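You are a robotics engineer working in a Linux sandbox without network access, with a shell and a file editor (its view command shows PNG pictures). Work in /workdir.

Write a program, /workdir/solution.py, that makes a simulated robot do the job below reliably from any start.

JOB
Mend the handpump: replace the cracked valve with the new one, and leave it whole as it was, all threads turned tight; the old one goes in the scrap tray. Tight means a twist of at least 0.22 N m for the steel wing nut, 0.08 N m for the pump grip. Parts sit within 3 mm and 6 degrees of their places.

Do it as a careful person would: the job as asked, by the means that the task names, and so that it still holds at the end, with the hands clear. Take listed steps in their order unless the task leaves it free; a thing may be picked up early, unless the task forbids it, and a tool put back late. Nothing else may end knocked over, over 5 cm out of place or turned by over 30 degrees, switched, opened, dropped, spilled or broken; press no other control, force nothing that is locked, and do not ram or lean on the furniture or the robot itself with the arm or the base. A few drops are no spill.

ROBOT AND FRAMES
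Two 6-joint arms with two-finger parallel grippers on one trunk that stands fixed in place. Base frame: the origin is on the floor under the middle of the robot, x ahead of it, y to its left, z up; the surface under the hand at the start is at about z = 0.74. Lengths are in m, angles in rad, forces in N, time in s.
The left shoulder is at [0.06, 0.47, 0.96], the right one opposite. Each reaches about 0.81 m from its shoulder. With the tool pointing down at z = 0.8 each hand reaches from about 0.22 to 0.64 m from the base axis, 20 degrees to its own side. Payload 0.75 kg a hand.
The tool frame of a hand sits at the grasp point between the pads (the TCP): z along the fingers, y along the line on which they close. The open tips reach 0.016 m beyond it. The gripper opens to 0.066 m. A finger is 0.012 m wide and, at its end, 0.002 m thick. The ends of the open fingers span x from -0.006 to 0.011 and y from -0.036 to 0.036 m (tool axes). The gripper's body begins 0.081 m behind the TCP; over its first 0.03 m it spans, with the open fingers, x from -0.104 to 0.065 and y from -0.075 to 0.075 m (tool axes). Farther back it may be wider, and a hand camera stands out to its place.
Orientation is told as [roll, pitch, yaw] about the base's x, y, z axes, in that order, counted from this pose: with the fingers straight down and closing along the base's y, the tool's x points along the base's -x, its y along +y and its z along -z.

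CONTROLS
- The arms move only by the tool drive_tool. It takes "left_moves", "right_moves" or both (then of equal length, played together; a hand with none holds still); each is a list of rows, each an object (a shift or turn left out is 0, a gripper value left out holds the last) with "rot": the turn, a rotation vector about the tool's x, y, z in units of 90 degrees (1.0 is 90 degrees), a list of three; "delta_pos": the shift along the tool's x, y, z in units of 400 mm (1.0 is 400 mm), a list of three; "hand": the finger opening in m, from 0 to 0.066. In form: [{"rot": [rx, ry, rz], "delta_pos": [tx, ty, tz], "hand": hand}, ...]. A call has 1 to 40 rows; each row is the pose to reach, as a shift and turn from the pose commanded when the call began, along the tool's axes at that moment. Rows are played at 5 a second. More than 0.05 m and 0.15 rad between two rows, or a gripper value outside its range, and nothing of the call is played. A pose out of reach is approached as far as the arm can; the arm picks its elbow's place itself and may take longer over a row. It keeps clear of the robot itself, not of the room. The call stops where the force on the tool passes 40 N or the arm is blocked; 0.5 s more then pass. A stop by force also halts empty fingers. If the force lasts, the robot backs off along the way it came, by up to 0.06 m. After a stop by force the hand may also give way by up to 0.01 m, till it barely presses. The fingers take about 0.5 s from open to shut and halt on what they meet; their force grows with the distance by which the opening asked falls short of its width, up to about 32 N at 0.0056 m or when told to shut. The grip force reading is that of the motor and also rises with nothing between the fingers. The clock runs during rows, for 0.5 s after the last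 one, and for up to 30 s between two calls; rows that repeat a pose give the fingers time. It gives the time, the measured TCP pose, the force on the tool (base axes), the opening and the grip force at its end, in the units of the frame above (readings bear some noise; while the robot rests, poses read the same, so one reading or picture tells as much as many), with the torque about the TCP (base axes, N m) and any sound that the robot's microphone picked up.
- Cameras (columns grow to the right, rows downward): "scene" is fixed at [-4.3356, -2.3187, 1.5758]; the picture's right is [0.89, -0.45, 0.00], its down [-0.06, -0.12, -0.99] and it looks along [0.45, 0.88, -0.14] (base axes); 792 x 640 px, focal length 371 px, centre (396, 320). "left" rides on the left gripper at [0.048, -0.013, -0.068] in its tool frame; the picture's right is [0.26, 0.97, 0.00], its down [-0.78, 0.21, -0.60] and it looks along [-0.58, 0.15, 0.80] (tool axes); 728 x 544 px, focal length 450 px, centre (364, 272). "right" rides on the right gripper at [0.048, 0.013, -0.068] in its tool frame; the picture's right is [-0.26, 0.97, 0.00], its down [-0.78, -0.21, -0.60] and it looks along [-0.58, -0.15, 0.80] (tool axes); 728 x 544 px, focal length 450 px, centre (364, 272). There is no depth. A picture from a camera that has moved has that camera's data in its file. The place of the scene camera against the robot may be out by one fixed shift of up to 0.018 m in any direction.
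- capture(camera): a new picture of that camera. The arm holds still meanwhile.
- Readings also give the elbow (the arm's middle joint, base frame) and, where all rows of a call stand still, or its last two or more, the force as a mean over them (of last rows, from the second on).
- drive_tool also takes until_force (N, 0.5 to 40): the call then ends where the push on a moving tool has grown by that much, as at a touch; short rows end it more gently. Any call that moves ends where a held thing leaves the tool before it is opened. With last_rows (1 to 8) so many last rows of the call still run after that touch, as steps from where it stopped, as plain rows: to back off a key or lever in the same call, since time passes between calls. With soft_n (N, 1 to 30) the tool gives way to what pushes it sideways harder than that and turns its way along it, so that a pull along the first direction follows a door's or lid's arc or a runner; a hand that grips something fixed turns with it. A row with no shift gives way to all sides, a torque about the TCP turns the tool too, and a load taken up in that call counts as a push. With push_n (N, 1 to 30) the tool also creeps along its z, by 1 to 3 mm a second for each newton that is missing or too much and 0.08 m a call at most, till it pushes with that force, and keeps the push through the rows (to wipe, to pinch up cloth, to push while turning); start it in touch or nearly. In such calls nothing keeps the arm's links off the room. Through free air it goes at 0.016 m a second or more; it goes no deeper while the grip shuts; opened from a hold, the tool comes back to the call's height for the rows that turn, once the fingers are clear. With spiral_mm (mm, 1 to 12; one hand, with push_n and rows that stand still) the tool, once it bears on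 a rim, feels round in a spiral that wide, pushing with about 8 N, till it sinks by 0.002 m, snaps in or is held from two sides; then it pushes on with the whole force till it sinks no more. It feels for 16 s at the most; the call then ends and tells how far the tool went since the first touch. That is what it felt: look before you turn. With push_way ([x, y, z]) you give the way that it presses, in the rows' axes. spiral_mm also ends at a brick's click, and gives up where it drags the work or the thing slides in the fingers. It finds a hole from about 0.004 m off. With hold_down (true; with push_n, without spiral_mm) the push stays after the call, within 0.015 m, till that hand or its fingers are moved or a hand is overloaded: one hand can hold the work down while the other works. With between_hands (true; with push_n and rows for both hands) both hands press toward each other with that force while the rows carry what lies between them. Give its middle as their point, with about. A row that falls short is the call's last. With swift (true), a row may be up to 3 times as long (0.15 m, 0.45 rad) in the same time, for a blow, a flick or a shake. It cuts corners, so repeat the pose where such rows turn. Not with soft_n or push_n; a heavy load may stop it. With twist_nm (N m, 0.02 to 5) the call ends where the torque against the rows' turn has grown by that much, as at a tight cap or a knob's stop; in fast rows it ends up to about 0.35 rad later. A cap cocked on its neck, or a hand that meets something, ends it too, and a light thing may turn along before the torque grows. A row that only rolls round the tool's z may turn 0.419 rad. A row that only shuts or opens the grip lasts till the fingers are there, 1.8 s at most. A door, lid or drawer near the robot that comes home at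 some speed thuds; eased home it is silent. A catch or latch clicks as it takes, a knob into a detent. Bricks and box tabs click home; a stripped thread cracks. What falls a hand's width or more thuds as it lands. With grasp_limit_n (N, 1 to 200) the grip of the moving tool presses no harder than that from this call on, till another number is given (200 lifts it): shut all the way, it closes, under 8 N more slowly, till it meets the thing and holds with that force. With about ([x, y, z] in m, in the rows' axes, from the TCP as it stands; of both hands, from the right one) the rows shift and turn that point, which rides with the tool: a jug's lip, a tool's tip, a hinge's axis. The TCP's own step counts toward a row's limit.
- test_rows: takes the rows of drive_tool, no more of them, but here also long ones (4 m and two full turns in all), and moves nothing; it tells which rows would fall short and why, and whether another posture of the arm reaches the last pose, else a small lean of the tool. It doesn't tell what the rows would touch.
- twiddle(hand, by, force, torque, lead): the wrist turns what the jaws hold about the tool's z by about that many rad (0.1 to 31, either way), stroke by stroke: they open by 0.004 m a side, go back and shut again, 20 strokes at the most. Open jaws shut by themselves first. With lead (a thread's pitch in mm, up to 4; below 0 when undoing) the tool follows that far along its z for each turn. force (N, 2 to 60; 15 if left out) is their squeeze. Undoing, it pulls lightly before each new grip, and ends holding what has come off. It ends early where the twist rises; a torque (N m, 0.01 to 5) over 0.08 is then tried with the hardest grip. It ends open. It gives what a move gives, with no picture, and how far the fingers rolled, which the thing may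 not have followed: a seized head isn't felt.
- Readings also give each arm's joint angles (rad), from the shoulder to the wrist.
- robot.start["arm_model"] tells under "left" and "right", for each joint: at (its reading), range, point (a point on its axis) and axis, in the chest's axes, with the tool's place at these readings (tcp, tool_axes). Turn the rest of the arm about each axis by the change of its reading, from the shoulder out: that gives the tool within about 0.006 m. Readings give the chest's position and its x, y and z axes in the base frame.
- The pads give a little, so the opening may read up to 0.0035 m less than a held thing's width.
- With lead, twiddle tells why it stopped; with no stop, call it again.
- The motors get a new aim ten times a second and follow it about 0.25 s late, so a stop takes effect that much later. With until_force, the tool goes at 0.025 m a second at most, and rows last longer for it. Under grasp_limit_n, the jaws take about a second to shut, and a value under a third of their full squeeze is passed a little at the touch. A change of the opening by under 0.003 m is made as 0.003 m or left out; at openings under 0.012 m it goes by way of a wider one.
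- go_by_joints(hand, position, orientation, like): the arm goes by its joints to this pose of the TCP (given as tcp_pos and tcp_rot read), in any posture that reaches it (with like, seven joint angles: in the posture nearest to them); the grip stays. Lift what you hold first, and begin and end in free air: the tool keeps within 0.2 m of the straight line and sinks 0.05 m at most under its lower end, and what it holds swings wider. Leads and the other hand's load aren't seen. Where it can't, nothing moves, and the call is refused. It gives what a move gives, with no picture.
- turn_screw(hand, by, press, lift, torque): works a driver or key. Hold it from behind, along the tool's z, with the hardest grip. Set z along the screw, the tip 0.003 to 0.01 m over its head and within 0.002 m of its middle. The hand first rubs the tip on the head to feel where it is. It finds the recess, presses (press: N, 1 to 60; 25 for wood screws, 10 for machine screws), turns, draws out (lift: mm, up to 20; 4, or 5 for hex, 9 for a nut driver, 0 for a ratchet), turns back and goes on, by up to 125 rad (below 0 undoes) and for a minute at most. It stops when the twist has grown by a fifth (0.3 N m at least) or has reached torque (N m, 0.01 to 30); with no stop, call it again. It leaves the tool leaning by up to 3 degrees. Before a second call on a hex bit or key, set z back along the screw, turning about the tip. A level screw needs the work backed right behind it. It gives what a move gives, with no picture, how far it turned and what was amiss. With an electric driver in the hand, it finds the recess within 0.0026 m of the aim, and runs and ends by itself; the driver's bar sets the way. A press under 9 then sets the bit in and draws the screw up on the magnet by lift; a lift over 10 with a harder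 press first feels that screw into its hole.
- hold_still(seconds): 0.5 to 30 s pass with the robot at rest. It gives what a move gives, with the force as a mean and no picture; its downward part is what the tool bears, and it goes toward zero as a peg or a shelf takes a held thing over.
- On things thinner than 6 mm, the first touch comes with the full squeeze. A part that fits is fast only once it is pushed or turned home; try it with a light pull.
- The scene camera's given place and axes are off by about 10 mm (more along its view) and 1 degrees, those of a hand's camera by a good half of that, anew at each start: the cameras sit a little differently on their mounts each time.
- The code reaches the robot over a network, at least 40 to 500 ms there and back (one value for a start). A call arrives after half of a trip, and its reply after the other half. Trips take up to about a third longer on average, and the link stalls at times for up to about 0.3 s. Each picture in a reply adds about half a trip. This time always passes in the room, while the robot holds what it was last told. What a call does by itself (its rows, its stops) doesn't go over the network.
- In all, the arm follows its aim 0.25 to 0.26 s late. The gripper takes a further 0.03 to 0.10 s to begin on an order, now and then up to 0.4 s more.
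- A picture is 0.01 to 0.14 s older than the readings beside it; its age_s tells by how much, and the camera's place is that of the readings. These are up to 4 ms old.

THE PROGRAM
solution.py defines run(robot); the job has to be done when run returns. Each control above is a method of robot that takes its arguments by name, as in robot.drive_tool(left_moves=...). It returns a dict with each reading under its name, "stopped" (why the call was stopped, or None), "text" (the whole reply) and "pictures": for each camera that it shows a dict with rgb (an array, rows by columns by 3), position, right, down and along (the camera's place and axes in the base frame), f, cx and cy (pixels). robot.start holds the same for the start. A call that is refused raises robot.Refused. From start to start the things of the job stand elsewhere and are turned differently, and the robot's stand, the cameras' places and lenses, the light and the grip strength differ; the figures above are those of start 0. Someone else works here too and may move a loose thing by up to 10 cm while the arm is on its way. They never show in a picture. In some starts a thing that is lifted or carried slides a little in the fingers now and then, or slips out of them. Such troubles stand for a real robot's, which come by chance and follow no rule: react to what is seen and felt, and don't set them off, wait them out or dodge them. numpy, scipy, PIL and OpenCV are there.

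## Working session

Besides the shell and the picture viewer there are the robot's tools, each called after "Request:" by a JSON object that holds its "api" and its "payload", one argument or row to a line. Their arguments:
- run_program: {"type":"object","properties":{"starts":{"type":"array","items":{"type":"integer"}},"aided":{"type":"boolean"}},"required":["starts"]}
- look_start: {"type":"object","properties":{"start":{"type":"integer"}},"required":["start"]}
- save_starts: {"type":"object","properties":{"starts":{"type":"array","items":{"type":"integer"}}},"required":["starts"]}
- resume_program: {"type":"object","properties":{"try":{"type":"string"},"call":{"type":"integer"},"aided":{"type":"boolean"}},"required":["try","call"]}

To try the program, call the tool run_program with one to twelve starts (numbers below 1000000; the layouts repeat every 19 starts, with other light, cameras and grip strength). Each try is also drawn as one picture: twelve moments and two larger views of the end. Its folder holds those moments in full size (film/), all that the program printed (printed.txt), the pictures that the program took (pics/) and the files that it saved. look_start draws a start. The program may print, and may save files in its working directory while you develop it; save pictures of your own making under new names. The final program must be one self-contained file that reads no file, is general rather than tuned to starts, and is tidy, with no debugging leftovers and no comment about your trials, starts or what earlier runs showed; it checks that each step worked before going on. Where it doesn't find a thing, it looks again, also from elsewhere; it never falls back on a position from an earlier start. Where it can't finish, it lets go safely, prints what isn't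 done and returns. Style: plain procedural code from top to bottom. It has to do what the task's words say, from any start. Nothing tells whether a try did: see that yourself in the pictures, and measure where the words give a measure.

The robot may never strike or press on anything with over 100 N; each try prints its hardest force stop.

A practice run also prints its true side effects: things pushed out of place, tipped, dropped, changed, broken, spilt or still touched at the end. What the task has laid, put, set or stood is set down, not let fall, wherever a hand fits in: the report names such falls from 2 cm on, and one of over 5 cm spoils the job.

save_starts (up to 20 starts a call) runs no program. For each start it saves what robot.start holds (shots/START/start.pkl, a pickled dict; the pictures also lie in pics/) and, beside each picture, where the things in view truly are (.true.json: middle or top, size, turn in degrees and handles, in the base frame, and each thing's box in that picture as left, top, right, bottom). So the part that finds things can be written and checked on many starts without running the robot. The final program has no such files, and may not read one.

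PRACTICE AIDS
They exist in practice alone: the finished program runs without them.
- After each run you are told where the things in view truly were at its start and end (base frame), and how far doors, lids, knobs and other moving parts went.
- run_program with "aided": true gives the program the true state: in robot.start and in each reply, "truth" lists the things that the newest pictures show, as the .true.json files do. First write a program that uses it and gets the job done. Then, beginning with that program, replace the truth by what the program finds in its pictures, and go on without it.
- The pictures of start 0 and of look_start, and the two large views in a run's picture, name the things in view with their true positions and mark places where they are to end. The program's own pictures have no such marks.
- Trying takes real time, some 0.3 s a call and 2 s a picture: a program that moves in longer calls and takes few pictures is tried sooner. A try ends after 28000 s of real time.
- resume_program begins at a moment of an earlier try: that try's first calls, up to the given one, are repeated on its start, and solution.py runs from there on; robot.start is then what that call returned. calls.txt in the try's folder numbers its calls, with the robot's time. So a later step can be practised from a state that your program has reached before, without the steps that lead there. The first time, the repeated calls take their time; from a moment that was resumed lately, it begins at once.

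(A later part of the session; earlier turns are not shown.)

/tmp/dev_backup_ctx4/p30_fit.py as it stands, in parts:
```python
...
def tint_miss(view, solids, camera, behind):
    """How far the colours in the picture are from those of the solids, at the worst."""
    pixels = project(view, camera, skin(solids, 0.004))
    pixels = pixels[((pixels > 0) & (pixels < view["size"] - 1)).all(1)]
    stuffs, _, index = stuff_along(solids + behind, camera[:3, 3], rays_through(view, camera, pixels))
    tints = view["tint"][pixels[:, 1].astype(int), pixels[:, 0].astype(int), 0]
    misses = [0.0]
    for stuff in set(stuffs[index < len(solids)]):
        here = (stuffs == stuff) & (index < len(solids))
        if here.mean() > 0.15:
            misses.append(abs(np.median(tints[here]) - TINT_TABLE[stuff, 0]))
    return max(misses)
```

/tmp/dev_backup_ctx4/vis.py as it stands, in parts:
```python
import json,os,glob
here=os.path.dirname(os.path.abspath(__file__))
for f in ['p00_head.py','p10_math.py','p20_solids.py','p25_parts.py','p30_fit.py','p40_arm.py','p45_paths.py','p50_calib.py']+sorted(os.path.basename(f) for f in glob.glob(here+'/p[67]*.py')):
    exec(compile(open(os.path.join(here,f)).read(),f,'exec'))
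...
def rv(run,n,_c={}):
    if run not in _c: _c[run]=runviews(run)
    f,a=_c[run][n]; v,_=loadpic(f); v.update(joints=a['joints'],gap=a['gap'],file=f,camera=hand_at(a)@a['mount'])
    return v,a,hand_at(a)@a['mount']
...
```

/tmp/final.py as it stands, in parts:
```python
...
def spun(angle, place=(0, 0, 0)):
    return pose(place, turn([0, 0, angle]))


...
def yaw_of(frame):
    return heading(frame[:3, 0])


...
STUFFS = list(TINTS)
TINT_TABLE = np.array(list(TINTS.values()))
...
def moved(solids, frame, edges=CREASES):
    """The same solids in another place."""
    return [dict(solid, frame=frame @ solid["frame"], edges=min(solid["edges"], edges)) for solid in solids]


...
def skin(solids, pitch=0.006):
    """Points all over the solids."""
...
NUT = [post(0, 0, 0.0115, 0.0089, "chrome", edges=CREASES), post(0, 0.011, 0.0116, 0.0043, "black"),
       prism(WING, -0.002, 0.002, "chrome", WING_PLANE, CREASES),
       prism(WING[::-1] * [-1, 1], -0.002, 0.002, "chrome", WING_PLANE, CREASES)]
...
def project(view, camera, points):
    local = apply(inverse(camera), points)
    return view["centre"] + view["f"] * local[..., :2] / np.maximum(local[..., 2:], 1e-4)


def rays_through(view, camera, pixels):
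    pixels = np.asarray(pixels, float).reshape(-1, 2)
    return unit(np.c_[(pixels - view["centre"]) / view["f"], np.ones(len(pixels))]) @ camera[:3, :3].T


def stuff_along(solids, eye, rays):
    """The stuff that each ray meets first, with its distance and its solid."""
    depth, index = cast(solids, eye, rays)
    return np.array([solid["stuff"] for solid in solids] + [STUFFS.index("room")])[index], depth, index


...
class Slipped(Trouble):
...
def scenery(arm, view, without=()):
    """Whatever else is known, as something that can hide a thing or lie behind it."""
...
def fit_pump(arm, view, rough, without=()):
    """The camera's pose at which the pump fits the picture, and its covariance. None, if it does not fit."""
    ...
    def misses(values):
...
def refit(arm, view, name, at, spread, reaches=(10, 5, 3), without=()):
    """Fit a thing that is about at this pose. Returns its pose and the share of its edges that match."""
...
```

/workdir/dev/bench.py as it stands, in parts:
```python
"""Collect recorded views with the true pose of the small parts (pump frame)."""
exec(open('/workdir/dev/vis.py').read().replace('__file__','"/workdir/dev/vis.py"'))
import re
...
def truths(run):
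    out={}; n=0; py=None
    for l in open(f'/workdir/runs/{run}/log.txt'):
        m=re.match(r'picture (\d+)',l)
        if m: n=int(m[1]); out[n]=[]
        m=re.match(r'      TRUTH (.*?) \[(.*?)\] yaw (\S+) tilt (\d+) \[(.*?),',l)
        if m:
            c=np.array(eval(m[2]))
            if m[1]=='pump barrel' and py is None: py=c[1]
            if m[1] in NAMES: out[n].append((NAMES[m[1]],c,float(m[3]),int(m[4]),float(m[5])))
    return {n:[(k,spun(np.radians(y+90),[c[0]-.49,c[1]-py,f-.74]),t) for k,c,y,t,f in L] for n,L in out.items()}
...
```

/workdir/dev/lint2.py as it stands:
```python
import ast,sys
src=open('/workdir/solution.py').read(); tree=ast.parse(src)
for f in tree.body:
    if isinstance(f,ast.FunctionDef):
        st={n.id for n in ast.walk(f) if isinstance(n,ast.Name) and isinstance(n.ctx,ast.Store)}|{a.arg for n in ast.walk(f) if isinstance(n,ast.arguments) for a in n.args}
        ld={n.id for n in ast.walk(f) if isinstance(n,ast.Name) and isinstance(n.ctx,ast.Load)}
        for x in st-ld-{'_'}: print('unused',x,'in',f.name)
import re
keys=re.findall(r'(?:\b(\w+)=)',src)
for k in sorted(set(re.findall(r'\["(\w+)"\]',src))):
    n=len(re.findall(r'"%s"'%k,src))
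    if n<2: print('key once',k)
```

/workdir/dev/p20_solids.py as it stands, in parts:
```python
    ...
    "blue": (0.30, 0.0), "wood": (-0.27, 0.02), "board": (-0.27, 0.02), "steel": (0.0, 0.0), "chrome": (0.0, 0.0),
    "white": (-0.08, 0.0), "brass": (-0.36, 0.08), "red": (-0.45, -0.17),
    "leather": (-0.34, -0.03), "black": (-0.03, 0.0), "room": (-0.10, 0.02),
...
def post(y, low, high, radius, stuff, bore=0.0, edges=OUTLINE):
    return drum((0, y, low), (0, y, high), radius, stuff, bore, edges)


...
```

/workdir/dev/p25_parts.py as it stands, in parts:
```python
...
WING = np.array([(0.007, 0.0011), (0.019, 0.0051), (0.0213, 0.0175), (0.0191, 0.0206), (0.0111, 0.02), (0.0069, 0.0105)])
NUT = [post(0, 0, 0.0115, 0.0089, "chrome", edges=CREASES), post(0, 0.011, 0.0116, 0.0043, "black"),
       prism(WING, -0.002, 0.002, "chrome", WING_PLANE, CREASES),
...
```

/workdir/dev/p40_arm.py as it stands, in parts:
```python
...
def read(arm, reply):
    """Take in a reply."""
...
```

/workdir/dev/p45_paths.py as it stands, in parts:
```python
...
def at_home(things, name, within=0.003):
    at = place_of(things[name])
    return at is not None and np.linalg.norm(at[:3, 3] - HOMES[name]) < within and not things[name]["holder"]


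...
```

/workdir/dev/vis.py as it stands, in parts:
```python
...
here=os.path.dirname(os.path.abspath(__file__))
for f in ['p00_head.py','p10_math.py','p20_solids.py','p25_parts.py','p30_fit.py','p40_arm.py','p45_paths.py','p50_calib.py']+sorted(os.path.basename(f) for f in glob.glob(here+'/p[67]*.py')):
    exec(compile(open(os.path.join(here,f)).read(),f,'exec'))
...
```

```bash
cd /workdir; cat > /tmp/t4.py <<'EOF'
exec(open('/workdir/dev/vis.py').read().replace('__file__','"/workdir/dev/vis.py"'))
import re
def detail(view, solids, camera, behind):
    pixels = project(view, camera, skin(solids, 0.004))
    pixels = pixels[((pixels > 0) & (pixels < view["size"] - 1)).all(1)]
    stuffs, _, index = stuff_along(solids + behind, camera[:3, 3], rays_through(view, camera, pixels))
    t = view["tint"][pixels[:, 1].astype(int), pixels[:, 0].astype(int)]
    return {STUFFS[s]:(round(float(here.mean()),2),np.median(t[here],0)[:2].round(2).tolist()) for s in set(stuffs[index < len(solids)]) for here in [(stuffs == s) & (index < len(solids))] if here.mean()>0.1}
for run in ('044_start101','044_start105','044_start110','044_start100','044_start103','044_start107'):
    pic=None; ns=[]
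    for l in open(f'runs/{run}/log.txt'):
        if l.startswith('picture'): pic=int(l.split()[1])
        if l.startswith('refit grip') and pic not in ns: ns.append(pic)
    for n in ns[:2]:
        v,a,c=rv(run,n); T=a['things']
        print(run,n,detail(v,moved(T['grip']['solids'],T['grip']['at']),c,scenery(a,v,['grip'])))
EOF
python /tmp/t4.py; grep -n "tint_miss" dev/p*.py
```

```text
044_start101 33 {'red': (0.87, [-0.2199999988079071, -0.10000000149011612])}
044_start101 38 {'red': (0.99, [-0.23999999463558197, -0.10999999940395355])}
044_start105 32 {'red': (0.85, [-0.33000001311302185, -0.11999999731779099])}
044_start105 37 {'red': (0.99, [-0.33000001311302185, -0.12999999523162842])}
044_start110 36 {'red': (0.85, [-0.3400000035762787, -0.12999999523162842])}
044_start110 41 {'red': (0.99, [-0.33000001311302185, -0.12999999523162842])}
044_start100 33 {'red': (0.91, [-0.25, -0.10999999940395355])}
044_start100 38 {'red': (0.99, [-0.25999999046325684, -0.11999999731779099])}
044_start103 32 {'red': (0.86, [-0.2800000011920929, -0.10999999940395355])}
044_start103 37 {'red': (1.0, [-0.28999999165534973, -0.11999999731779099])}
044_start107 32 {'red': (0.85, [-0.30000001192092896, -0.11999999731779099])}
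044_start107 37 {'red': (1.0, [-0.3100000023841858, -0.11999999731779099])}
dev/p30_fit.py:179:def tint_miss(view, solids, camera, behind):
dev/p50_calib.py:194:                    as_is, turned = (tint_miss(view, moved(SPOUT, spun(yaw)), camera, hiding) > 0.33 for yaw in (0, np.pi))
dev/p50_calib.py:195:                    note("spout", [tint_miss(view, moved(SPOUT, spun(yaw)), camera, hiding) for yaw in (0, np.pi)])  #dev
dev/p60_things.py:14:    miss = tint_miss(view, moved(solids, motion @ at), view["camera"], behind)
```

```bash
cd /workdir; cat > /tmp/t5.py <<'EOF'
exec(open('/workdir/dev/vis.py').read().replace('__file__','"/workdir/dev/vis.py"'))
R=STUFFS.index('red')
for run in ('044_start101','044_start105','044_start110','044_start100','044_start103','044_start107','043_start4','043_start3'):
    pic=None; ns=[]
    for l in open(f'runs/{run}/log.txt'):
        if l.startswith('picture'): pic=int(l.split()[1])
        if l.startswith('refit grip') and pic not in ns: ns.append(pic)
    for n in ns[:3]+ns[-1:]:
        v,a,c=rv(run,n); T=a['things']; out=[]
        if at_home(T,'barrel',0.01): 
            cam=fit_pump(a,v,False,['cover','grip'])[0]
            if cam is not None: v['camera']=cam
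        for red in ((-0.45,-0.17),(-0.32,-0.13)):
            TINT_TABLE[R]=red
            at,share=refit(a,v,'grip',T['grip']['at'],[0.01, 0.01, 0.1, 0.004, 0.004, 0.001], (14, 8, 4, 3))
            out.append(f"{share:.2f} {np.degrees(yaw_of(at)):6.1f} {(at[:3,3]*1000).round(1)}")
        print(run,n,' | '.join(out))
EOF
python /tmp/t5.py
cat > /tmp/st2.py <<'EOF'
import re,glob,collections,numpy as np
D=collections.defaultdict(list)
for f in sorted(glob.glob('runs/04[34]_start*/log.txt')+glob.glob('runs/055*/log.txt')):
    pic=None; best={}
    for l in open(f):
        if l.startswith('picture'): pic=l.split()[1]
        m=re.match(r'refit (.+?) ([\d.]+) (\d+) ([\d.]+) \[\s*(\S+)\s+(\S+)\s+(\S+)\s*\]',l)
        if m:
            k=(pic,m[1]); best[k]=max(best.get(k,(0,0,0)),(float(m[2]),int(m[3]),float(m[7].strip(']'))))
    for (pic,name),(s,c,z) in best.items():
        n=name.replace('left ','').replace('right ','')
        where='bench' if abs(z)<6 else 'rod' if n=='nut' and 158<z<172 else 'else'
        D[(n,where)].append((s,c,f.split('/')[1][:12],pic))
for k,v in sorted(D.items()):
    a=np.array([x[:2] for x in v]); print(k,len(a),np.percentile(a[:,0],[0,2,10,50]).round(2),np.percentile(a[:,1],[0,2,10,50]).round(0),sorted(v)[:3])
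EOF
python /tmp/st2.py; grep -h "^spout" runs/04[345]*/log.txt runs/055*/log.txt | sed 's/np.float[0-9]*//g' | awk '{gsub(/[][(),]/," "); printf "%.2f/%.2f ", $2,$3}'
```

```text
044_start101 33 0.83   -0.1 [-0.3  0.4  0. ] | 0.92   -0.1 [-0.4  0.5  0.2]
044_start101 38 0.96    1.0 [  0.3 230.3 -53.4] | 0.98    1.0 [  0.4 230.3 -53.4]
044_start101 54 0.96    0.9 [ -0.2 229.7 -52.9] | 0.99    0.9 [ -0.1 229.7 -52.9]
044_start101 88 0.91    0.6 [-0.4 -0.   0.2] | 0.97    0.6 [-0.3  0.2  0.3]
044_start105 32 0.93   -0.2 [-0.1  0.6 -0.2] | 0.92   -0.2 [-0.1  0.6 -0.2]
044_start105 37 0.97    0.5 [ -0.8 232.6 -53.2] | 0.97    0.4 [ -0.8 232.6 -53.2]
044_start105 56 0.98    0.5 [ -0.9 232.6 -53.1] | 0.98    0.5 [ -0.9 232.6 -53.1]
044_start105 89 0.95    0.5 [0.  0.6 0.2] | 0.94    0.5 [-0.   0.6  0.2]
044_start110 36 0.95   -0.1 [-0.   0.7 -0.1] | 0.94   -0.1 [-0.1  0.7 -0. ]
044_start110 41 0.97    1.4 [ -0.7 230.7 -53. ] | 0.97    1.4 [ -0.7 230.7 -53. ]
044_start110 57 1.00    1.4 [ -0.7 231.3 -53.4] | 1.00    1.4 [ -0.7 231.3 -53.4]
044_start110 91 0.96    1.3 [-1.   0.2  0.7] | 0.95    1.3 [-1.1  0.3  0.7]
044_start100 33 0.96   -0.0 [ 0.7 -0.3 -0.6] | 0.96   -0.1 [ 0.9 -0.3 -0.7]
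044_start100 38 0.95    1.0 [ -2.1 229.9 -53.7] | 0.95    1.0 [ -2.  229.9 -53.7]
044_start100 58 0.94    1.0 [ -2.4 230.1 -53.3] | 0.95    1.0 [ -2.3 230.1 -53.3]
044_start100 91 0.96    0.7 [ 0.1  0.3 -0.6] | 0.96    0.7 [ 0.4  0.4 -0.6]
044_start103 32 0.96    0.0 [ 0.2 -0.3 -0.6] | 0.95    0.0 [ 0.4 -0.2 -0.6]
044_start103 37 0.97    0.5 [ -2.4 231.2 -53.1] | 0.97    0.5 [ -2.5 231.2 -53. ]
044_start103 54 0.98    0.6 [ -1.8 231.4 -53.1] | 0.98    0.6 [ -1.9 231.4 -53.1]
044_start103 91 0.95    0.5 [ 0.2 -2.  -0.4] | 0.94    0.5 [ 0.5 -2.  -0.4]
044_start107 32 0.93   -0.0 [ 0.3 -0.5 -0.5] | 0.95   -0.1 [ 0.3 -0.4 -0.4]
044_start107 37 0.93    0.1 [ -0.6 230.  -52.7] | 0.95    0.1 [ -0.6 230.  -52.7]
044_start107 53 0.98    0.1 [ -0.3 229.9 -52.8] | 0.98    0.1 [ -0.3 229.9 -52.7]
044_start107 93 0.94    0.2 [ 0.  -0.4 -0.2] | 0.93    0.2 [ 0.2 -0.4 -0.2]
043_start4 31 0.96    0.0 [ 0.8 -0.2 -0.5] | 0.98    0.0 [ 1.  -0.2 -0.5]
043_start4 36 0.95    0.5 [-40.4 231.  -53. ] | 0.95    0.6 [-40.5 230.9 -52.9]
043_start4 50 0.95    0.6 [-40.4 231.3 -53. ] | 0.96    0.6 [-40.5 231.4 -53. ]
043_start4 83 0.96    1.1 [ 0.2 -1.4 -0.5] | 1.00    1.1 [ 0.6 -1.3 -0.4]
043_start3 32 0.95    0.1 [ 0.4 -0.2 -0.4] | 0.96    0.0 [ 0.6 -0.2 -0.4]
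043_start3 37 0.98    0.0 [ -1.5 231.3 -53.3] | 0.98    0.0 [ -1.5 231.3 -53.3]
043_start3 53 0.99    0.0 [ -1.2 230.8 -53.5] | 0.99    0.0 [ -1.2 230.8 -53.5]
043_start3 86 0.94    0.0 [-0.3 -0.5 -0.3] | 0.94   -0.0 [ 0.  -0.4 -0.3]
('barrel', 'bench') 67 [0.96 0.96 0.98 0.99] [160. 164. 167. 175.] [(0.96, 168, '043_start15', '93'), (0.96, 170, '043_start1', '33'), (0.97, 169, '043_start13', '61')]
('barrel', 'else') 53 [0.04 0.05 0.92 0.98] [  9.  10. 213. 247.] [(0.04, 9, '043_start7', '59'), (0.05, 10, '043_start7', '57'), (0.08, 15, '043_start7', '58')]
('cage', 'bench') 44 [0.81 0.82 0.84 0.91] [157. 159. 173. 189.] [(0.81, 157, '043_start7', '40'), (0.82, 159, '043_start7', '51'), (0.83, 176, '044_start101', '51')]
('cage', 'else') 101 [0.57 0.58 0.63 0.71] [134. 136. 142. 198.] [(0.57, 211, '043_start11', '65'), (0.57, 218, '044_start101', '52'), (0.58, 242, '044_start105', '39')]
('cover', 'bench') 65 [0.88 0.88 0.9  0.94] [ 99. 105. 114. 146.] [(0.88, 142, '043_start9', '64'), (0.88, 158, '043_start11', '75'), (0.89, 147, '043_start0', '63')]
('cover', 'else') 50 [0.83 0.86 0.91 0.95] [101. 105. 108. 128.] [(0.83, 129, '043_start13', '61'), (0.86, 108, '043_start7', '54'), (0.89, 132, '043_start0', '57')]
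('grip', 'bench') 67 [0.84 0.86 0.9  0.94] [212. 215. 227. 244.] [(0.84, 218, '044_start101', '33'), (0.86, 221, '043_start11', '75'), (0.86, 222, '044_start101', '60')]
('grip', 'else') 48 [0.9  0.93 0.94 0.97] [188. 196. 200. 212.] [(0.9, 188, '043_start11', '41'), (0.93, 198, '043_start11', '67'), (0.93, 198, '044_start107', '37')]
('new valve', 'bench') 62 [0.1  0.18 0.82 0.88] [ 10.  10.  81. 134.] [(0.1, 10, '044_start100', '20'), (0.17, 12, '055_start101', '21'), (0.21, 18, '044_start109', '25')]
('new valve', 'else') 51 [0.59 0.65 0.68 0.77] [136. 144. 157. 178.] [(0.59, 136, '044_start101', '50'), (0.65, 157, '043_start0', '52'), (0.66, 166, '043_start0', '49')]
('nut', 'bench') 147 [0.   0.08 0.21 0.9 ] [  0.   2.   9. 143.] [(0, 0, '044_start102', '38'), (0.0, 0, '044_start102', '68'), (0.02, 1, '044_start102', '46')]
('nut', 'else') 110 [0.48 0.62 0.67 0.82] [ 32.  51. 118. 149.] [(0.48, 70, '055_start102', '34'), (0.51, 46, '055_start301', '25'), (0.62, 127, '055_start109', '29')]
('nut', 'rod') 681 [0.16 0.75 0.83 0.9 ] [ 16. 104. 127. 156.] [(0.16, 16, '044_start102', '36'), (0.16, 20, '044_start102', '35'), (0.18, 18, '044_start102', '72')]
('old valve', 'bench') 64 [0.67 0.69 0.79 0.89] [175. 178. 206. 250.] [(0.67, 183, '043_start15', '46'), (0.68, 200, '044_start107', '46'), (0.7, 213, '043_start0', '47')]
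('old valve', 'else') 66 [0.62 0.66 0.71 0.78] [ 92. 104. 110. 211.] [(0.62, 168, '044_start101', '46'), (0.66, 198, '044_start103', '45'), (0.66, 202, '043_start11', '59')]
('tray', 'bench') 68 [0.41 0.46 0.61 0.88] [ 23.  27.  41. 138.] [(0.41, 23, '043_start11', '51'), (0.46, 27, '055_start102', '22'), (0.46, 33, '044_start109', '22')]
0.06/0.55 0.00/0.53 0.03/0.53 0.02/0.55 0.09/0.57 0.08/0.57 0.01/0.54 0.05/0.56 0.05/0.54 0.53/0.03 0.08/0.57 0.05/0.55 0.02/0.51 0.00/0.50 0.00/0.51 0.03/0.54 0.04/0.55 0.06/0.57 0.02/0.54 0.04/0.55 0.04/0.53 0.07/0.55 0.06/0.57 0.04/0.52 0.04/0.55 0.04/0.53 0.02/0.53 0.04/0.54 0.06/0.57 0.01/0.52 0.02/0.52 0.00/0.52 0.04/0.54 0.05/0.55 0.02/0.55 0.02/0.52 0.06/0.54 0.04/0.57 
```

```bash
cd /workdir; cat > /tmp/ed3.py <<'EOF'
import sys; sys.path.insert(0,'/workdir/dev'); from sub import *
sub('p20_solids.py','"red": (-0.45, -0.17)','"red": (-0.32, -0.13)')
sub('p30_fit.py','''            misses.append(abs(np.median(tints[here]) - TINT_TABLE[stuff, 0]))
''','''            mirrored = -0.08 if STUFFS[stuff] == "chrome" else 0.0  # it takes on some of the bench's colour
            misses.append(abs(np.median(tints[here]) - TINT_TABLE[stuff, 0] - mirrored))
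''')
EOF
python /tmp/ed3.py
cat > /tmp/t6.py <<'EOF'
exec(open('/workdir/dev/vis.py').read().replace('__file__','"/workdir/dev/vis.py"'))
import re
# signed chrome tint on the rod, where the nut mirrors blue: must stay well inside the allowance
for run in ('044_start101','044_start105','044_start110','044_start100','044_start103','043_start4','043_start3','043_start15'):
    pic=None; ns=[]
    for l in open(f'runs/{run}/log.txt'):
        if l.startswith('picture'): pic=int(l.split()[1])
        m=re.match(r'refit (left nut|right nut) ([\d.]+) (\d+) ([\d.]+) \[\s*(\S+)\s+(\S+)\s+(\S+)\s*\] yaw (\S+)',l)
        if m and float(m[2])>0.8: ns.append((pic,m[1],[float(m[k].strip(']'))/1000 for k in (5,6,7)],float(m[8])))
    out={'rod':[],'bench':[]}
    for n,name,p,yaw in ns[::2]:
        v,a,c=rv(run,n)
        if not (abs(p[2])<0.005 or 0.158<p[2]<0.172): continue
        out['bench' if p[2]<0.01 else 'rod'].append(tint_miss(v,moved(NUT,spun(np.radians(yaw),p)),c,scenery(a,v,[name])))
    print(run,{k:round(float(max(x)),2) for k,x in out.items() if x})
EOF
python /tmp/t6.py
```

```text
044_start101 {'rod': 0.13, 'bench': 0.1}
044_start105 {'rod': 0.15, 'bench': 0.18}
044_start110 {'rod': 0.06, 'bench': 0.2}
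044_start100 {'rod': 0.22, 'bench': 0.1}
044_start103 {'rod': 0.15, 'bench': 0.15}
043_start4 {'rod': 0.15, 'bench': 0.12}
043_start3 {'rod': 0.09, 'bench': 0.18}
043_start15 {'rod': 0.06, 'bench': 0.25}
```

```bash
cd /workdir; cat > /tmp/t6.py <<'EOF'
exec(open('/workdir/dev/vis.py').read().replace('__file__','"/workdir/dev/vis.py"'))
import re,collections
def detail(view, solids, camera, behind):
    pixels = project(view, camera, skin(solids, 0.004))
    pixels = pixels[((pixels > 0) & (pixels < view["size"] - 1)).all(1)]
    stuffs, _, index = stuff_along(solids + behind, camera[:3, 3], rays_through(view, camera, pixels))
    t = view["tint"][pixels[:, 1].astype(int), pixels[:, 0].astype(int)]
    return {STUFFS[s]:float(np.median(t[here,0])) for s in set(stuffs[index < len(solids)]) for here in [(stuffs == s) & (index < len(solids))] if here.mean()>0.15}
for run in ('044_start101','044_start105','044_start110','044_start100','044_start103','043_start4','043_start3','043_start15'):
    pic=None; ns=[]
    for l in open(f'runs/{run}/log.txt'):
        if l.startswith('picture'): pic=int(l.split()[1])
        m=re.match(r'refit (left nut|right nut) ([\d.]+) (\d+) ([\d.]+) \[\s*(\S+)\s+(\S+)\s+(\S+)\s*\] yaw (\S+)',l)
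        if m and float(m[2])>0.8: ns.append((pic,m[1],[float(m[k].strip(']'))/1000 for k in (5,6,7)],float(m[8])))
    out=collections.defaultdict(list)
    for n,name,p,yaw in ns:
        if not (abs(p[2])<0.005 or 0.158<p[2]<0.172): continue
        v,a,c=rv(run,n)
        for k,t in detail(v,moved(NUT,spun(np.radians(yaw),p)),c,scenery(a,v,[name])).items(): out['bench' if p[2]<0.01 else 'rod',k].append(t)
    print(run,{' '.join(k):(len(x),round(min(x),2),round(max(x),2)) for k,x in sorted(out.items())})
EOF
python /tmp/t6.py
```

```text
044_start101 {'bench black': (5, -0.15, -0.01), 'bench chrome': (5, -0.09, -0.02), 'rod black': (14, -0.01, 0.04), 'rod chrome': (26, -0.02, 0.07)}
044_start105 {'bench black': (4, -0.26, -0.2), 'bench chrome': (4, -0.09, -0.07), 'rod black': (16, -0.06, -0.02), 'rod chrome': (27, -0.13, 0.07)}
044_start110 {'bench black': (4, -0.24, -0.19), 'bench chrome': (4, -0.11, -0.08), 'rod black': (15, -0.07, -0.02), 'rod chrome': (26, -0.06, -0.0)}
044_start100 {'bench black': (4, -0.15, -0.11), 'bench chrome': (4, -0.05, 0.01), 'rod black': (11, 0.02, 0.08), 'rod chrome': (26, 0.02, 0.14)}
044_start103 {'bench black': (5, -0.21, -0.03), 'bench chrome': (5, -0.16, -0.02), 'rod black': (14, -0.04, 0.03), 'rod chrome': (28, -0.03, 0.1)}
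043_start4 {'bench black': (3, -0.17, -0.14), 'bench chrome': (3, -0.1, -0.02), 'rod black': (15, -0.02, 0.04), 'rod chrome': (26, -0.01, 0.07)}
043_start3 {'bench black': (4, -0.21, -0.17), 'bench chrome': (4, -0.06, -0.05), 'rod black': (13, -0.02, 0.01), 'rod chrome': (28, -0.03, 0.01)}
043_start15 {'bench black': (5, -0.28, -0.08), 'bench chrome': (5, -0.15, -0.05), 'rod black': (13, -0.08, -0.03), 'rod chrome': (26, -0.07, -0.02)}
```

```bash
cd /workdir; cat > /tmp/ed4.py <<'EOF'
import sys; sys.path.insert(0,'/workdir/dev'); from sub import *
cut('p30_fit.py','def tint_miss(',None,'''def tint_miss(view, solids, camera, behind):
    """How far the colours in the picture are from those of the solids, at the worst. A hole may have any colour."""
    pixels = project(view, camera, skin(solids, 0.004))
    pixels = pixels[((pixels > 0) & (pixels < view["size"] - 1)).all(1)]
    stuffs, _, index = stuff_along(solids + behind, camera[:3, 3], rays_through(view, camera, pixels))
    tints = view["tint"][pixels[:, 1].astype(int), pixels[:, 0].astype(int), 0]
    own, misses = np.isin(index, [i for i, solid in enumerate(solids) if not solid.get("hole")]), [0.0]
    for stuff in set(stuffs[own]):
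        here = (stuffs == stuff) & own
        if here.mean() > 0.15:
            misses.append(abs(np.median(tints[here]) - TINT_TABLE[stuff, 0]))
    return max(misses)


''')
sub('p25_parts.py','post(0, 0.011, 0.0116, 0.0043, "black"),','dict(post(0, 0.011, 0.0116, 0.0043, "black"), hole=True),')
EOF
python /tmp/ed4.py; grep -n -A3 "^def moved" dev/p20_solids.py
cat > /tmp/t6.py <<'EOF'
exec(open('/workdir/dev/vis.py').read().replace('__file__','"/workdir/dev/vis.py"'))
import re
for run in ('044_start105','044_start110','044_start100','043_start15'):
    pic=None; ns=[]
    for l in open(f'runs/{run}/log.txt'):
        if l.startswith('picture'): pic=int(l.split()[1])
        m=re.match(r'refit (left nut|right nut) ([\d.]+) (\d+) ([\d.]+) \[\s*(\S+)\s+(\S+)\s+(\S+)\s*\] yaw (\S+)',l)
        if m and float(m[2])>0.8: ns.append((pic,m[1],[float(m[k].strip(']'))/1000 for k in (5,6,7)],float(m[8])))
    out={'rod':[],'bench':[]}
    for n,name,p,yaw in ns:
        v,a,c=rv(run,n)
        if not (abs(p[2])<0.005 or 0.158<p[2]<0.172): continue
        out['bench' if p[2]<0.01 else 'rod'].append(tint_miss(v,moved(NUT,spun(np.radians(yaw),p)),c,scenery(a,v,[name])))
    print(run,{k:round(float(max(x)),2) for k,x in out.items() if x})
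EOF
python /tmp/t6.py; python dev/fin.py; python dev/lint.py | grep -v unused; python dev/lint2.py | grep unused; diff dev/old/final_b.py solution.py; awk 'length>130' solution.py | wc -l; cp solution.py dev/old/final_c.py
```

```text
60:def moved(solids, frame, edges=CREASES):
61-    """The same solids in another place."""
62-    return [dict(solid, frame=frame @ solid["frame"], edges=min(solid["edges"], edges)) for solid in solids]
63-
044_start105 {'rod': 0.13, 'bench': 0.09}
044_start110 {'rod': 0.06, 'bench': 0.11}
044_start100 {'rod': 0.14, 'bench': 0.05}
043_start15 {'rod': 0.07, 'bench': 0.15}
89c89
<     "white": (-0.08, 0.0), "brass": (-0.36, 0.08), "red": (-0.45, -0.17),
---
>     "white": (-0.08, 0.0), "brass": (-0.36, 0.08), "red": (-0.32, -0.13),
306c306
< NUT = [post(0, 0, 0.0115, 0.0089, "chrome", edges=CREASES), post(0, 0.011, 0.0116, 0.0043, "black"),
---
> NUT = [post(0, 0, 0.0115, 0.0089, "chrome", edges=CREASES), dict(post(0, 0.011, 0.0116, 0.0043, "black"), hole=True),
539c539
<     """How far the colours in the picture are from those of the solids, at the worst."""
---
>     """How far the colours in the picture are from those of the solids, at the worst. A hole may have any colour."""
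544,546c544,546
<     misses = [0.0]
<     for stuff in set(stuffs[index < len(solids)]):
<         here = (stuffs == stuff) & (index < len(solids))
---
>     own, misses = np.isin(index, [i for i, solid in enumerate(solids) if not solid.get("hole")]), [0.0]
>     for stuff in set(stuffs[own]):
>         here = (stuffs == stuff) & own
0
```

Request:
{"api": "run_program", "payload": {
  "starts": [494,495,499,509,510,511,512,498,502,505,507,501]
}}

```text
start 494: the program ran to its end; ended at 1273 s after 462 calls; force stops 0; side effects: none; picture: runs/057_start494/film.png
truly, at the start (base frame, m): new valve middle [0.357, -0.06, 0.751], turned -46.0 degrees; pump barrel middle [0.49, 0.1, 0.82], turned -90.0 degrees; pump plunger middle [0.49, 0.1, 0.875], turned -90.0 degrees; spout head middle [0.467, 0.1, 0.875], turned -90.0 degrees; pump cover middle [0.49, 0.1, 0.903], turned -90.0 degrees; steel wing nut middle [0.49, 0.16, 0.913], turned -90.0 degrees; steel wing nut middle [0.49, 0.04, 0.913], turned -90.0 degrees; pump grip middle [0.49, 0.1, 0.948], turned -90.0 degrees; scrap top [0.63, -0.2, 0.744], turned -90.0 degrees
truly, at the end (base frame, m): pump barrel middle [0.49, 0.1, 0.82], turned -91.0 degrees; pump plunger middle [0.49, 0.1, 0.875], turned -92.0 degrees; spout head middle [0.467, 0.101, 0.875], turned -90.0 degrees; pump cover middle [0.491, 0.1, 0.903], turned -90.0 degrees; steel wing nut middle [0.49, 0.16, 0.913], turned -32.0 degrees; steel wing nut middle [0.49, 0.04, 0.913], turned -178.0 degrees; pump grip middle [0.49, 0.1, 0.948], turned -92.0 degrees; cracked valve middle [0.631, -0.199, 0.755], turned -134.0 degrees; scrap top [0.63, -0.2, 0.744], turned -90.0 degrees
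The pump is mended.

start 495: the program ran to its end; ended at 1282 s after 472 calls; force stops 0; side effects: none; picture: runs/057_start495/film.png
truly, at the start (base frame, m): new valve middle [0.37, 0.132, 0.751], turned -93.0 degrees; pump barrel middle [0.49, 0.1, 0.82], turned -90.0 degrees; spout head middle [0.467, 0.1, 0.875], turned -90.0 degrees; pump cover middle [0.49, 0.1, 0.903], turned -90.0 degrees; steel wing nut middle [0.49, 0.16, 0.913], turned -90.0 degrees; steel wing nut middle [0.49, 0.04, 0.913], turned -90.0 degrees; scrap top [0.507, -0.151, 0.744], turned 131.0 degrees; scrap tray middle [0.507, -0.151, 0.755], turned 131.0 degrees
truly, at the end (base frame, m): pump barrel middle [0.49, 0.101, 0.82], turned -91.0 degrees; pump plunger middle [0.491, 0.1, 0.875], turned -90.0 degrees; spout head middle [0.467, 0.101, 0.875], turned -91.0 degrees; pump cover middle [0.491, 0.1, 0.903], turned -90.0 degrees; steel wing nut middle [0.49, 0.16, 0.913], turned -31.0 degrees; steel wing nut middle [0.49, 0.04, 0.913], turned -108.0 degrees; pump grip middle [0.491, 0.1, 0.948], turned -90.0 degrees; cracked valve middle [0.508, -0.15, 0.755], turned -4.0 degrees; scrap top [0.507, -0.151, 0.744], turned 131.0 degrees
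the right nut is not where it was
The pump is mended.

start 499: the program ran to its end; ended at 1191 s after 455 calls; force stops 0; side effects: none; picture: runs/057_start499/film.png
truly, at the start (base frame, m): new valve middle [0.609, 0.187, 0.751], turned -113.0 degrees; pump barrel middle [0.49, 0.2, 0.82], turned -90.0 degrees; pump plunger middle [0.49, 0.2, 0.875], turned -90.0 degrees; spout head middle [0.467, 0.2, 0.875], turned -90.0 degrees; pump cover middle [0.49, 0.2, 0.903], turned -90.0 degrees; steel wing nut middle [0.49, 0.26, 0.913], turned -90.0 degrees; steel wing nut middle [0.49, 0.14, 0.913], turned -90.0 degrees; pump grip middle [0.49, 0.2, 0.948], turned -90.0 degrees; scrap top [0.435, -0.056, 0.744], turned -123.0 degrees; scrap tray middle [0.435, -0.056, 0.755], turned -123.0 degrees
truly, at the end (base frame, m): pump barrel middle [0.491, 0.2, 0.82], turned -91.0 degrees; pump plunger middle [0.49, 0.2, 0.875], turned -90.0 degrees; spout head middle [0.467, 0.201, 0.875], turned -90.0 degrees; pump cover middle [0.491, 0.2, 0.903], turned -90.0 degrees; steel wing nut middle [0.49, 0.26, 0.913], turned -33.0 degrees; steel wing nut middle [0.49, 0.14, 0.913], turned -129.0 degrees; pump grip middle [0.49, 0.2, 0.948], turned -90.0 degrees; cracked valve middle [0.433, -0.057, 0.755], turned 17.0 degrees; scrap top [0.435, -0.056, 0.744], turned -123.0 degrees; crusher crank middle [0.539, -0.612, 0.773], turned -2.0 degrees
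the new valve cannot be put there as it is held
the left hand cannot get at the new valve
The pump is mended.

start 509: the program ran to its end; ended at 1227 s after 487 calls; force stops 0; side effects: none; picture: runs/057_start509/film.png
truly, at the start (base frame, m): new valve middle [0.318, 0.051, 0.751], turned 125.0 degrees; pump barrel middle [0.49, 0.1, 0.82], turned -90.0 degrees; pump plunger middle [0.49, 0.1, 0.875], turned -90.0 degrees; spout head middle [0.467, 0.1, 0.875], turned -90.0 degrees; pump cover middle [0.49, 0.1, 0.903], turned -90.0 degrees; steel wing nut middle [0.49, 0.16, 0.913], turned -90.0 degrees; steel wing nut middle [0.49, 0.04, 0.913], turned -90.0 degrees; pump grip middle [0.49, 0.1, 0.948], turned -90.0 degrees; scrap top [0.63, -0.2, 0.744], turned -90.0 degrees
truly, at the end (base frame, m): pump barrel middle [0.491, 0.1, 0.82], turned -91.0 degrees; pump plunger middle [0.49, 0.1, 0.875], turned -89.0 degrees; spout head middle [0.467, 0.101, 0.875], turned -90.0 degrees; pump cover middle [0.49, 0.1, 0.903], turned -91.0 degrees; steel wing nut middle [0.49, 0.16, 0.913], turned -31.0 degrees; steel wing nut middle [0.49, 0.04, 0.913], turned -109.0 degrees; pump grip middle [0.49, 0.1, 0.948], turned -89.0 degrees; cracked valve middle [0.632, -0.2, 0.755], turned -150.0 degrees; scrap top [0.63, -0.2, 0.744], turned -90.0 degrees
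The pump is mended.

start 510: the program ran to its end; ended at 1210 s after 470 calls; force stops 0; side effects: none; picture: runs/057_start510/film.png
truly, at the start (base frame, m): new valve middle [0.395, -0.109, 0.751], turned -18.0 degrees; pump barrel middle [0.49, 0.1, 0.82], turned -90.0 degrees; spout head middle [0.467, 0.1, 0.875], turned -90.0 degrees; pump cover middle [0.49, 0.1, 0.903], turned -90.0 degrees; steel wing nut middle [0.49, 0.16, 0.913], turned -90.0 degrees; steel wing nut middle [0.49, 0.04, 0.913], turned -90.0 degrees; pump grip middle [0.49, 0.1, 0.948], turned -90.0 degrees; scrap top [0.544, -0.11, 0.744], turned -128.0 degrees; scrap tray middle [0.544, -0.11, 0.755], turned -128.0 degrees
truly, at the end (base frame, m): pump barrel middle [0.49, 0.099, 0.82], turned -90.0 degrees; pump plunger middle [0.49, 0.099, 0.875], turned -91.0 degrees; spout head middle [0.467, 0.1, 0.875], turned -90.0 degrees; pump cover middle [0.49, 0.1, 0.903], turned -91.0 degrees; steel wing nut middle [0.49, 0.16, 0.913], turned -37.0 degrees; steel wing nut middle [0.49, 0.04, 0.913], turned -86.0 degrees; pump grip middle [0.49, 0.099, 0.948], turned -91.0 degrees; cracked valve middle [0.544, -0.112, 0.755], turned -121.0 degrees; scrap top [0.544, -0.11, 0.744], turned -128.0 degrees
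the right nut is not where it was
The pump is mended.

start 511: the program ran to its end; ended at 1242 s after 494 calls; force stops 0; side effects: none; picture: runs/057_start511/film.png
truly, at the start (base frame, m): new valve middle [0.409, -0.093, 0.751], turned -82.0 degrees; spout head middle [0.467, 0.1, 0.875], turned -90.0 degrees; pump cover middle [0.49, 0.1, 0.903], turned -90.0 degrees; steel wing nut middle [0.49, 0.04, 0.913], turned -90.0 degrees; scrap top [0.545, -0.089, 0.744], turned 177.0 degrees; scrap tray middle [0.545, -0.089, 0.755], turned 177.0 degrees
truly, at the end (base frame, m): pump barrel middle [0.49, 0.1, 0.82], turned -90.0 degrees; pump plunger middle [0.49, 0.099, 0.875], turned -92.0 degrees; spout head middle [0.467, 0.1, 0.875], turned -91.0 degrees; pump cover middle [0.491, 0.099, 0.903], turned -90.0 degrees; steel wing nut middle [0.49, 0.16, 0.913], turned -31.0 degrees; steel wing nut middle [0.49, 0.04, 0.913], turned -106.0 degrees; pump grip middle [0.49, 0.099, 0.948], turned -92.0 degrees; cracked valve middle [0.542, -0.09, 0.755], turned -116.0 degrees; scrap top [0.545, -0.089, 0.744], turned 177.0 degrees
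The pump is mended.

start 512: the program ran to its end; ended at 1292 s after 524 calls; force stops 0; side effects: none; picture: runs/057_start512/film.png
truly, at the start (base frame, m): new valve middle [0.441, -0.02, 0.751], turned 71.0 degrees; pump barrel middle [0.49, 0.15, 0.82], turned -90.0 degrees; pump plunger middle [0.49, 0.15, 0.875], turned -90.0 degrees; spout head middle [0.467, 0.15, 0.875], turned -90.0 degrees; pump cover middle [0.49, 0.15, 0.903], turned -90.0 degrees; steel wing nut middle [0.49, 0.21, 0.913], turned -90.0 degrees; steel wing nut middle [0.49, 0.09, 0.913], turned -90.0 degrees; pump grip middle [0.49, 0.15, 0.948], turned -90.0 degrees; scrap top [0.63, -0.15, 0.744], turned -90.0 degrees
truly, at the end (base frame, m): pump barrel middle [0.491, 0.15, 0.82], turned -90.0 degrees; pump plunger middle [0.49, 0.15, 0.875], turned -90.0 degrees; spout head middle [0.467, 0.15, 0.875], turned -90.0 degrees; pump cover middle [0.491, 0.15, 0.903], turned -90.0 degrees; steel wing nut middle [0.49, 0.21, 0.913], turned 9.0 degrees; steel wing nut middle [0.49, 0.09, 0.913], turned 40.0 degrees; pump grip middle [0.49, 0.15, 0.948], turned -90.0 degrees; cracked valve middle [0.631, -0.151, 0.755], turned -133.0 degrees; scrap top [0.63, -0.15, 0.744], turned -90.0 degrees
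The pump is mended.

start 498: the program ran to its end; ended at 1349 s after 484 calls; force stops 0; side effects: none; picture: runs/057_start498/film.png
truly, at the start (base frame, m): pump barrel middle [0.49, 0.3, 0.82], turned -90.0 degrees; spout head middle [0.467, 0.3, 0.875], turned -90.0 degrees; pump cover middle [0.49, 0.3, 0.903], turned -90.0 degrees; steel wing nut middle [0.49, 0.36, 0.913], turned -90.0 degrees; steel wing nut middle [0.49, 0.24, 0.913], turned -90.0 degrees; pump grip middle [0.49, 0.3, 0.948], turned -90.0 degrees
truly, at the end (base frame, m): pump barrel middle [0.491, 0.3, 0.82], turned -92.0 degrees; spout head middle [0.467, 0.3, 0.875], turned -91.0 degrees; pump cover middle [0.49, 0.3, 0.903], turned -91.0 degrees; steel wing nut middle [0.49, 0.24, 0.913], turned -122.0 degrees; pump grip middle [0.491, 0.3, 0.948], turned -91.0 degrees; crusher crank middle [0.539, -0.512, 0.773], turned -2.0 degrees
the new valve is not where it was
The pump is mended.

start 502: the program ran to its end; ended at 1310 s after 479 calls; force stops 0; side effects: none; picture: runs/057_start502/film.png
truly, at the start (base frame, m): new valve middle [0.347, 0.163, 0.751], turned -174.0 degrees; pump barrel middle [0.49, 0.15, 0.82], turned -90.0 degrees; spout head middle [0.467, 0.15, 0.875], turned -90.0 degrees; pump cover middle [0.49, 0.15, 0.903], turned -90.0 degrees; steel wing nut middle [0.49, 0.21, 0.913], turned -90.0 degrees; pump grip middle [0.49, 0.15, 0.948], turned -90.0 degrees; scrap top [0.56, -0.052, 0.744], turned 28.0 degrees
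truly, at the end (base frame, m): pump barrel middle [0.49, 0.15, 0.82], turned -90.0 degrees; pump plunger middle [0.49, 0.15, 0.875], turned -90.0 degrees; spout head middle [0.467, 0.151, 0.875], turned -90.0 degrees; pump cover middle [0.491, 0.151, 0.903], turned -90.0 degrees; steel wing nut middle [0.49, 0.21, 0.913], turned -34.0 degrees; steel wing nut middle [0.49, 0.09, 0.913], turned 42.0 degrees; pump grip middle [0.49, 0.15, 0.948], turned -90.0 degrees; cracked valve middle [0.557, -0.054, 0.755], turned -143.0 degrees; scrap top [0.56, -0.052, 0.744], turned 28.0 degrees
The pump is mended.

start 505: the program ran to its end; ended at 1423 s after 544 calls; force stops 0; side effects: none; picture: runs/057_start505/film.png
truly, at the start (base frame, m): new valve middle [0.382, 0.048, 0.751], turned -67.0 degrees; pump barrel middle [0.49, 0.1, 0.82], turned -90.0 degrees; spout head middle [0.467, 0.1, 0.875], turned -90.0 degrees; pump cover middle [0.49, 0.1, 0.903], turned -90.0 degrees; steel wing nut middle [0.49, 0.16, 0.913], turned -90.0 degrees; steel wing nut middle [0.49, 0.04, 0.913], turned -90.0 degrees; pump grip middle [0.49, 0.1, 0.948], turned -90.0 degrees; scrap top [0.63, -0.2, 0.744], turned -90.0 degrees
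truly, at the end (base frame, m): pump barrel middle [0.49, 0.1, 0.82], turned -90.0 degrees; pump plunger middle [0.49, 0.1, 0.875], turned -90.0 degrees; spout head middle [0.468, 0.1, 0.875], turned -90.0 degrees; pump cover middle [0.491, 0.099, 0.903], turned -90.0 degrees; steel wing nut middle [0.49, 0.16, 0.913], turned -32.0 degrees; steel wing nut middle [0.49, 0.04, 0.913], turned -106.0 degrees; pump grip middle [0.49, 0.1, 0.948], turned -90.0 degrees; cracked valve middle [0.633, -0.201, 0.755], turned -122.0 degrees; scrap top [0.63, -0.2, 0.744], turned -90.0 degrees
The pump is mended.

start 507: the program ran to its end; ended at 1237 s after 478 calls; force stops 0; side effects: none; picture: runs/057_start507/film.png
truly, at the start (base frame, m): new valve middle [0.403, -0.124, 0.751], turned 29.0 degrees; pump barrel middle [0.49, 0.1, 0.82], turned -90.0 degrees; spout head middle [0.467, 0.1, 0.875], turned -90.0 degrees; pump cover middle [0.49, 0.1, 0.903], turned -90.0 degrees; steel wing nut middle [0.49, 0.16, 0.913], turned -90.0 degrees; steel wing nut middle [0.49, 0.04, 0.913], turned -90.0 degrees; pump grip middle [0.49, 0.1, 0.948], turned -90.0 degrees; scrap top [0.63, -0.2, 0.744], turned -90.0 degrees
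truly, at the end (base frame, m): pump barrel middle [0.489, 0.1, 0.82], turned -91.0 degrees; pump plunger middle [0.49, 0.1, 0.875], turned -89.0 degrees; spout head middle [0.467, 0.1, 0.875], turned -90.0 degrees; pump cover middle [0.491, 0.1, 0.903], turned -90.0 degrees; steel wing nut middle [0.49, 0.16, 0.913], turned -31.0 degrees; steel wing nut middle [0.49, 0.04, 0.913], turned -179.0 degrees; pump grip middle [0.49, 0.1, 0.948], turned -89.0 degrees; cracked valve middle [0.63, -0.201, 0.755], turned -135.0 degrees; scrap top [0.63, -0.2, 0.744], turned -90.0 degrees
The pump is mended.

start 501: the program ran to its end; ended at 1519 s after 566 calls; force stops 0; side effects: none; picture: runs/057_start501/film.png
truly, at the start (base frame, m): new valve middle [0.392, -0.097, 0.751], turned -113.0 degrees; pump barrel middle [0.49, 0.1, 0.82], turned -90.0 degrees; spout head middle [0.467, 0.1, 0.875], turned -90.0 degrees; pump cover middle [0.49, 0.1, 0.903], turned -90.0 degrees; steel wing nut middle [0.49, 0.16, 0.913], turned -90.0 degrees; steel wing nut middle [0.49, 0.04, 0.913], turned -90.0 degrees; pump grip middle [0.49, 0.1, 0.948], turned -90.0 degrees; scrap top [0.63, -0.2, 0.744], turned -90.0 degrees
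truly, at the end (base frame, m): pump barrel middle [0.49, 0.1, 0.82], turned -89.0 degrees; pump plunger middle [0.49, 0.1, 0.875], turned -90.0 degrees; spout head middle [0.467, 0.1, 0.875], turned -91.0 degrees; pump cover middle [0.49, 0.1, 0.903], turned -90.0 degrees; steel wing nut middle [0.49, 0.16, 0.913], turned -32.0 degrees; steel wing nut middle [0.49, 0.04, 0.913], turned 180.0 degrees; pump grip middle [0.49, 0.1, 0.948], turned -90.0 degrees; cracked valve middle [0.629, -0.2, 0.755], turned -128.0 degrees; scrap top [0.63, -0.2, 0.744], turned -90.0 degrees
the left hand has lost what it held
the right nut is not where it was
The pump is mended.
```

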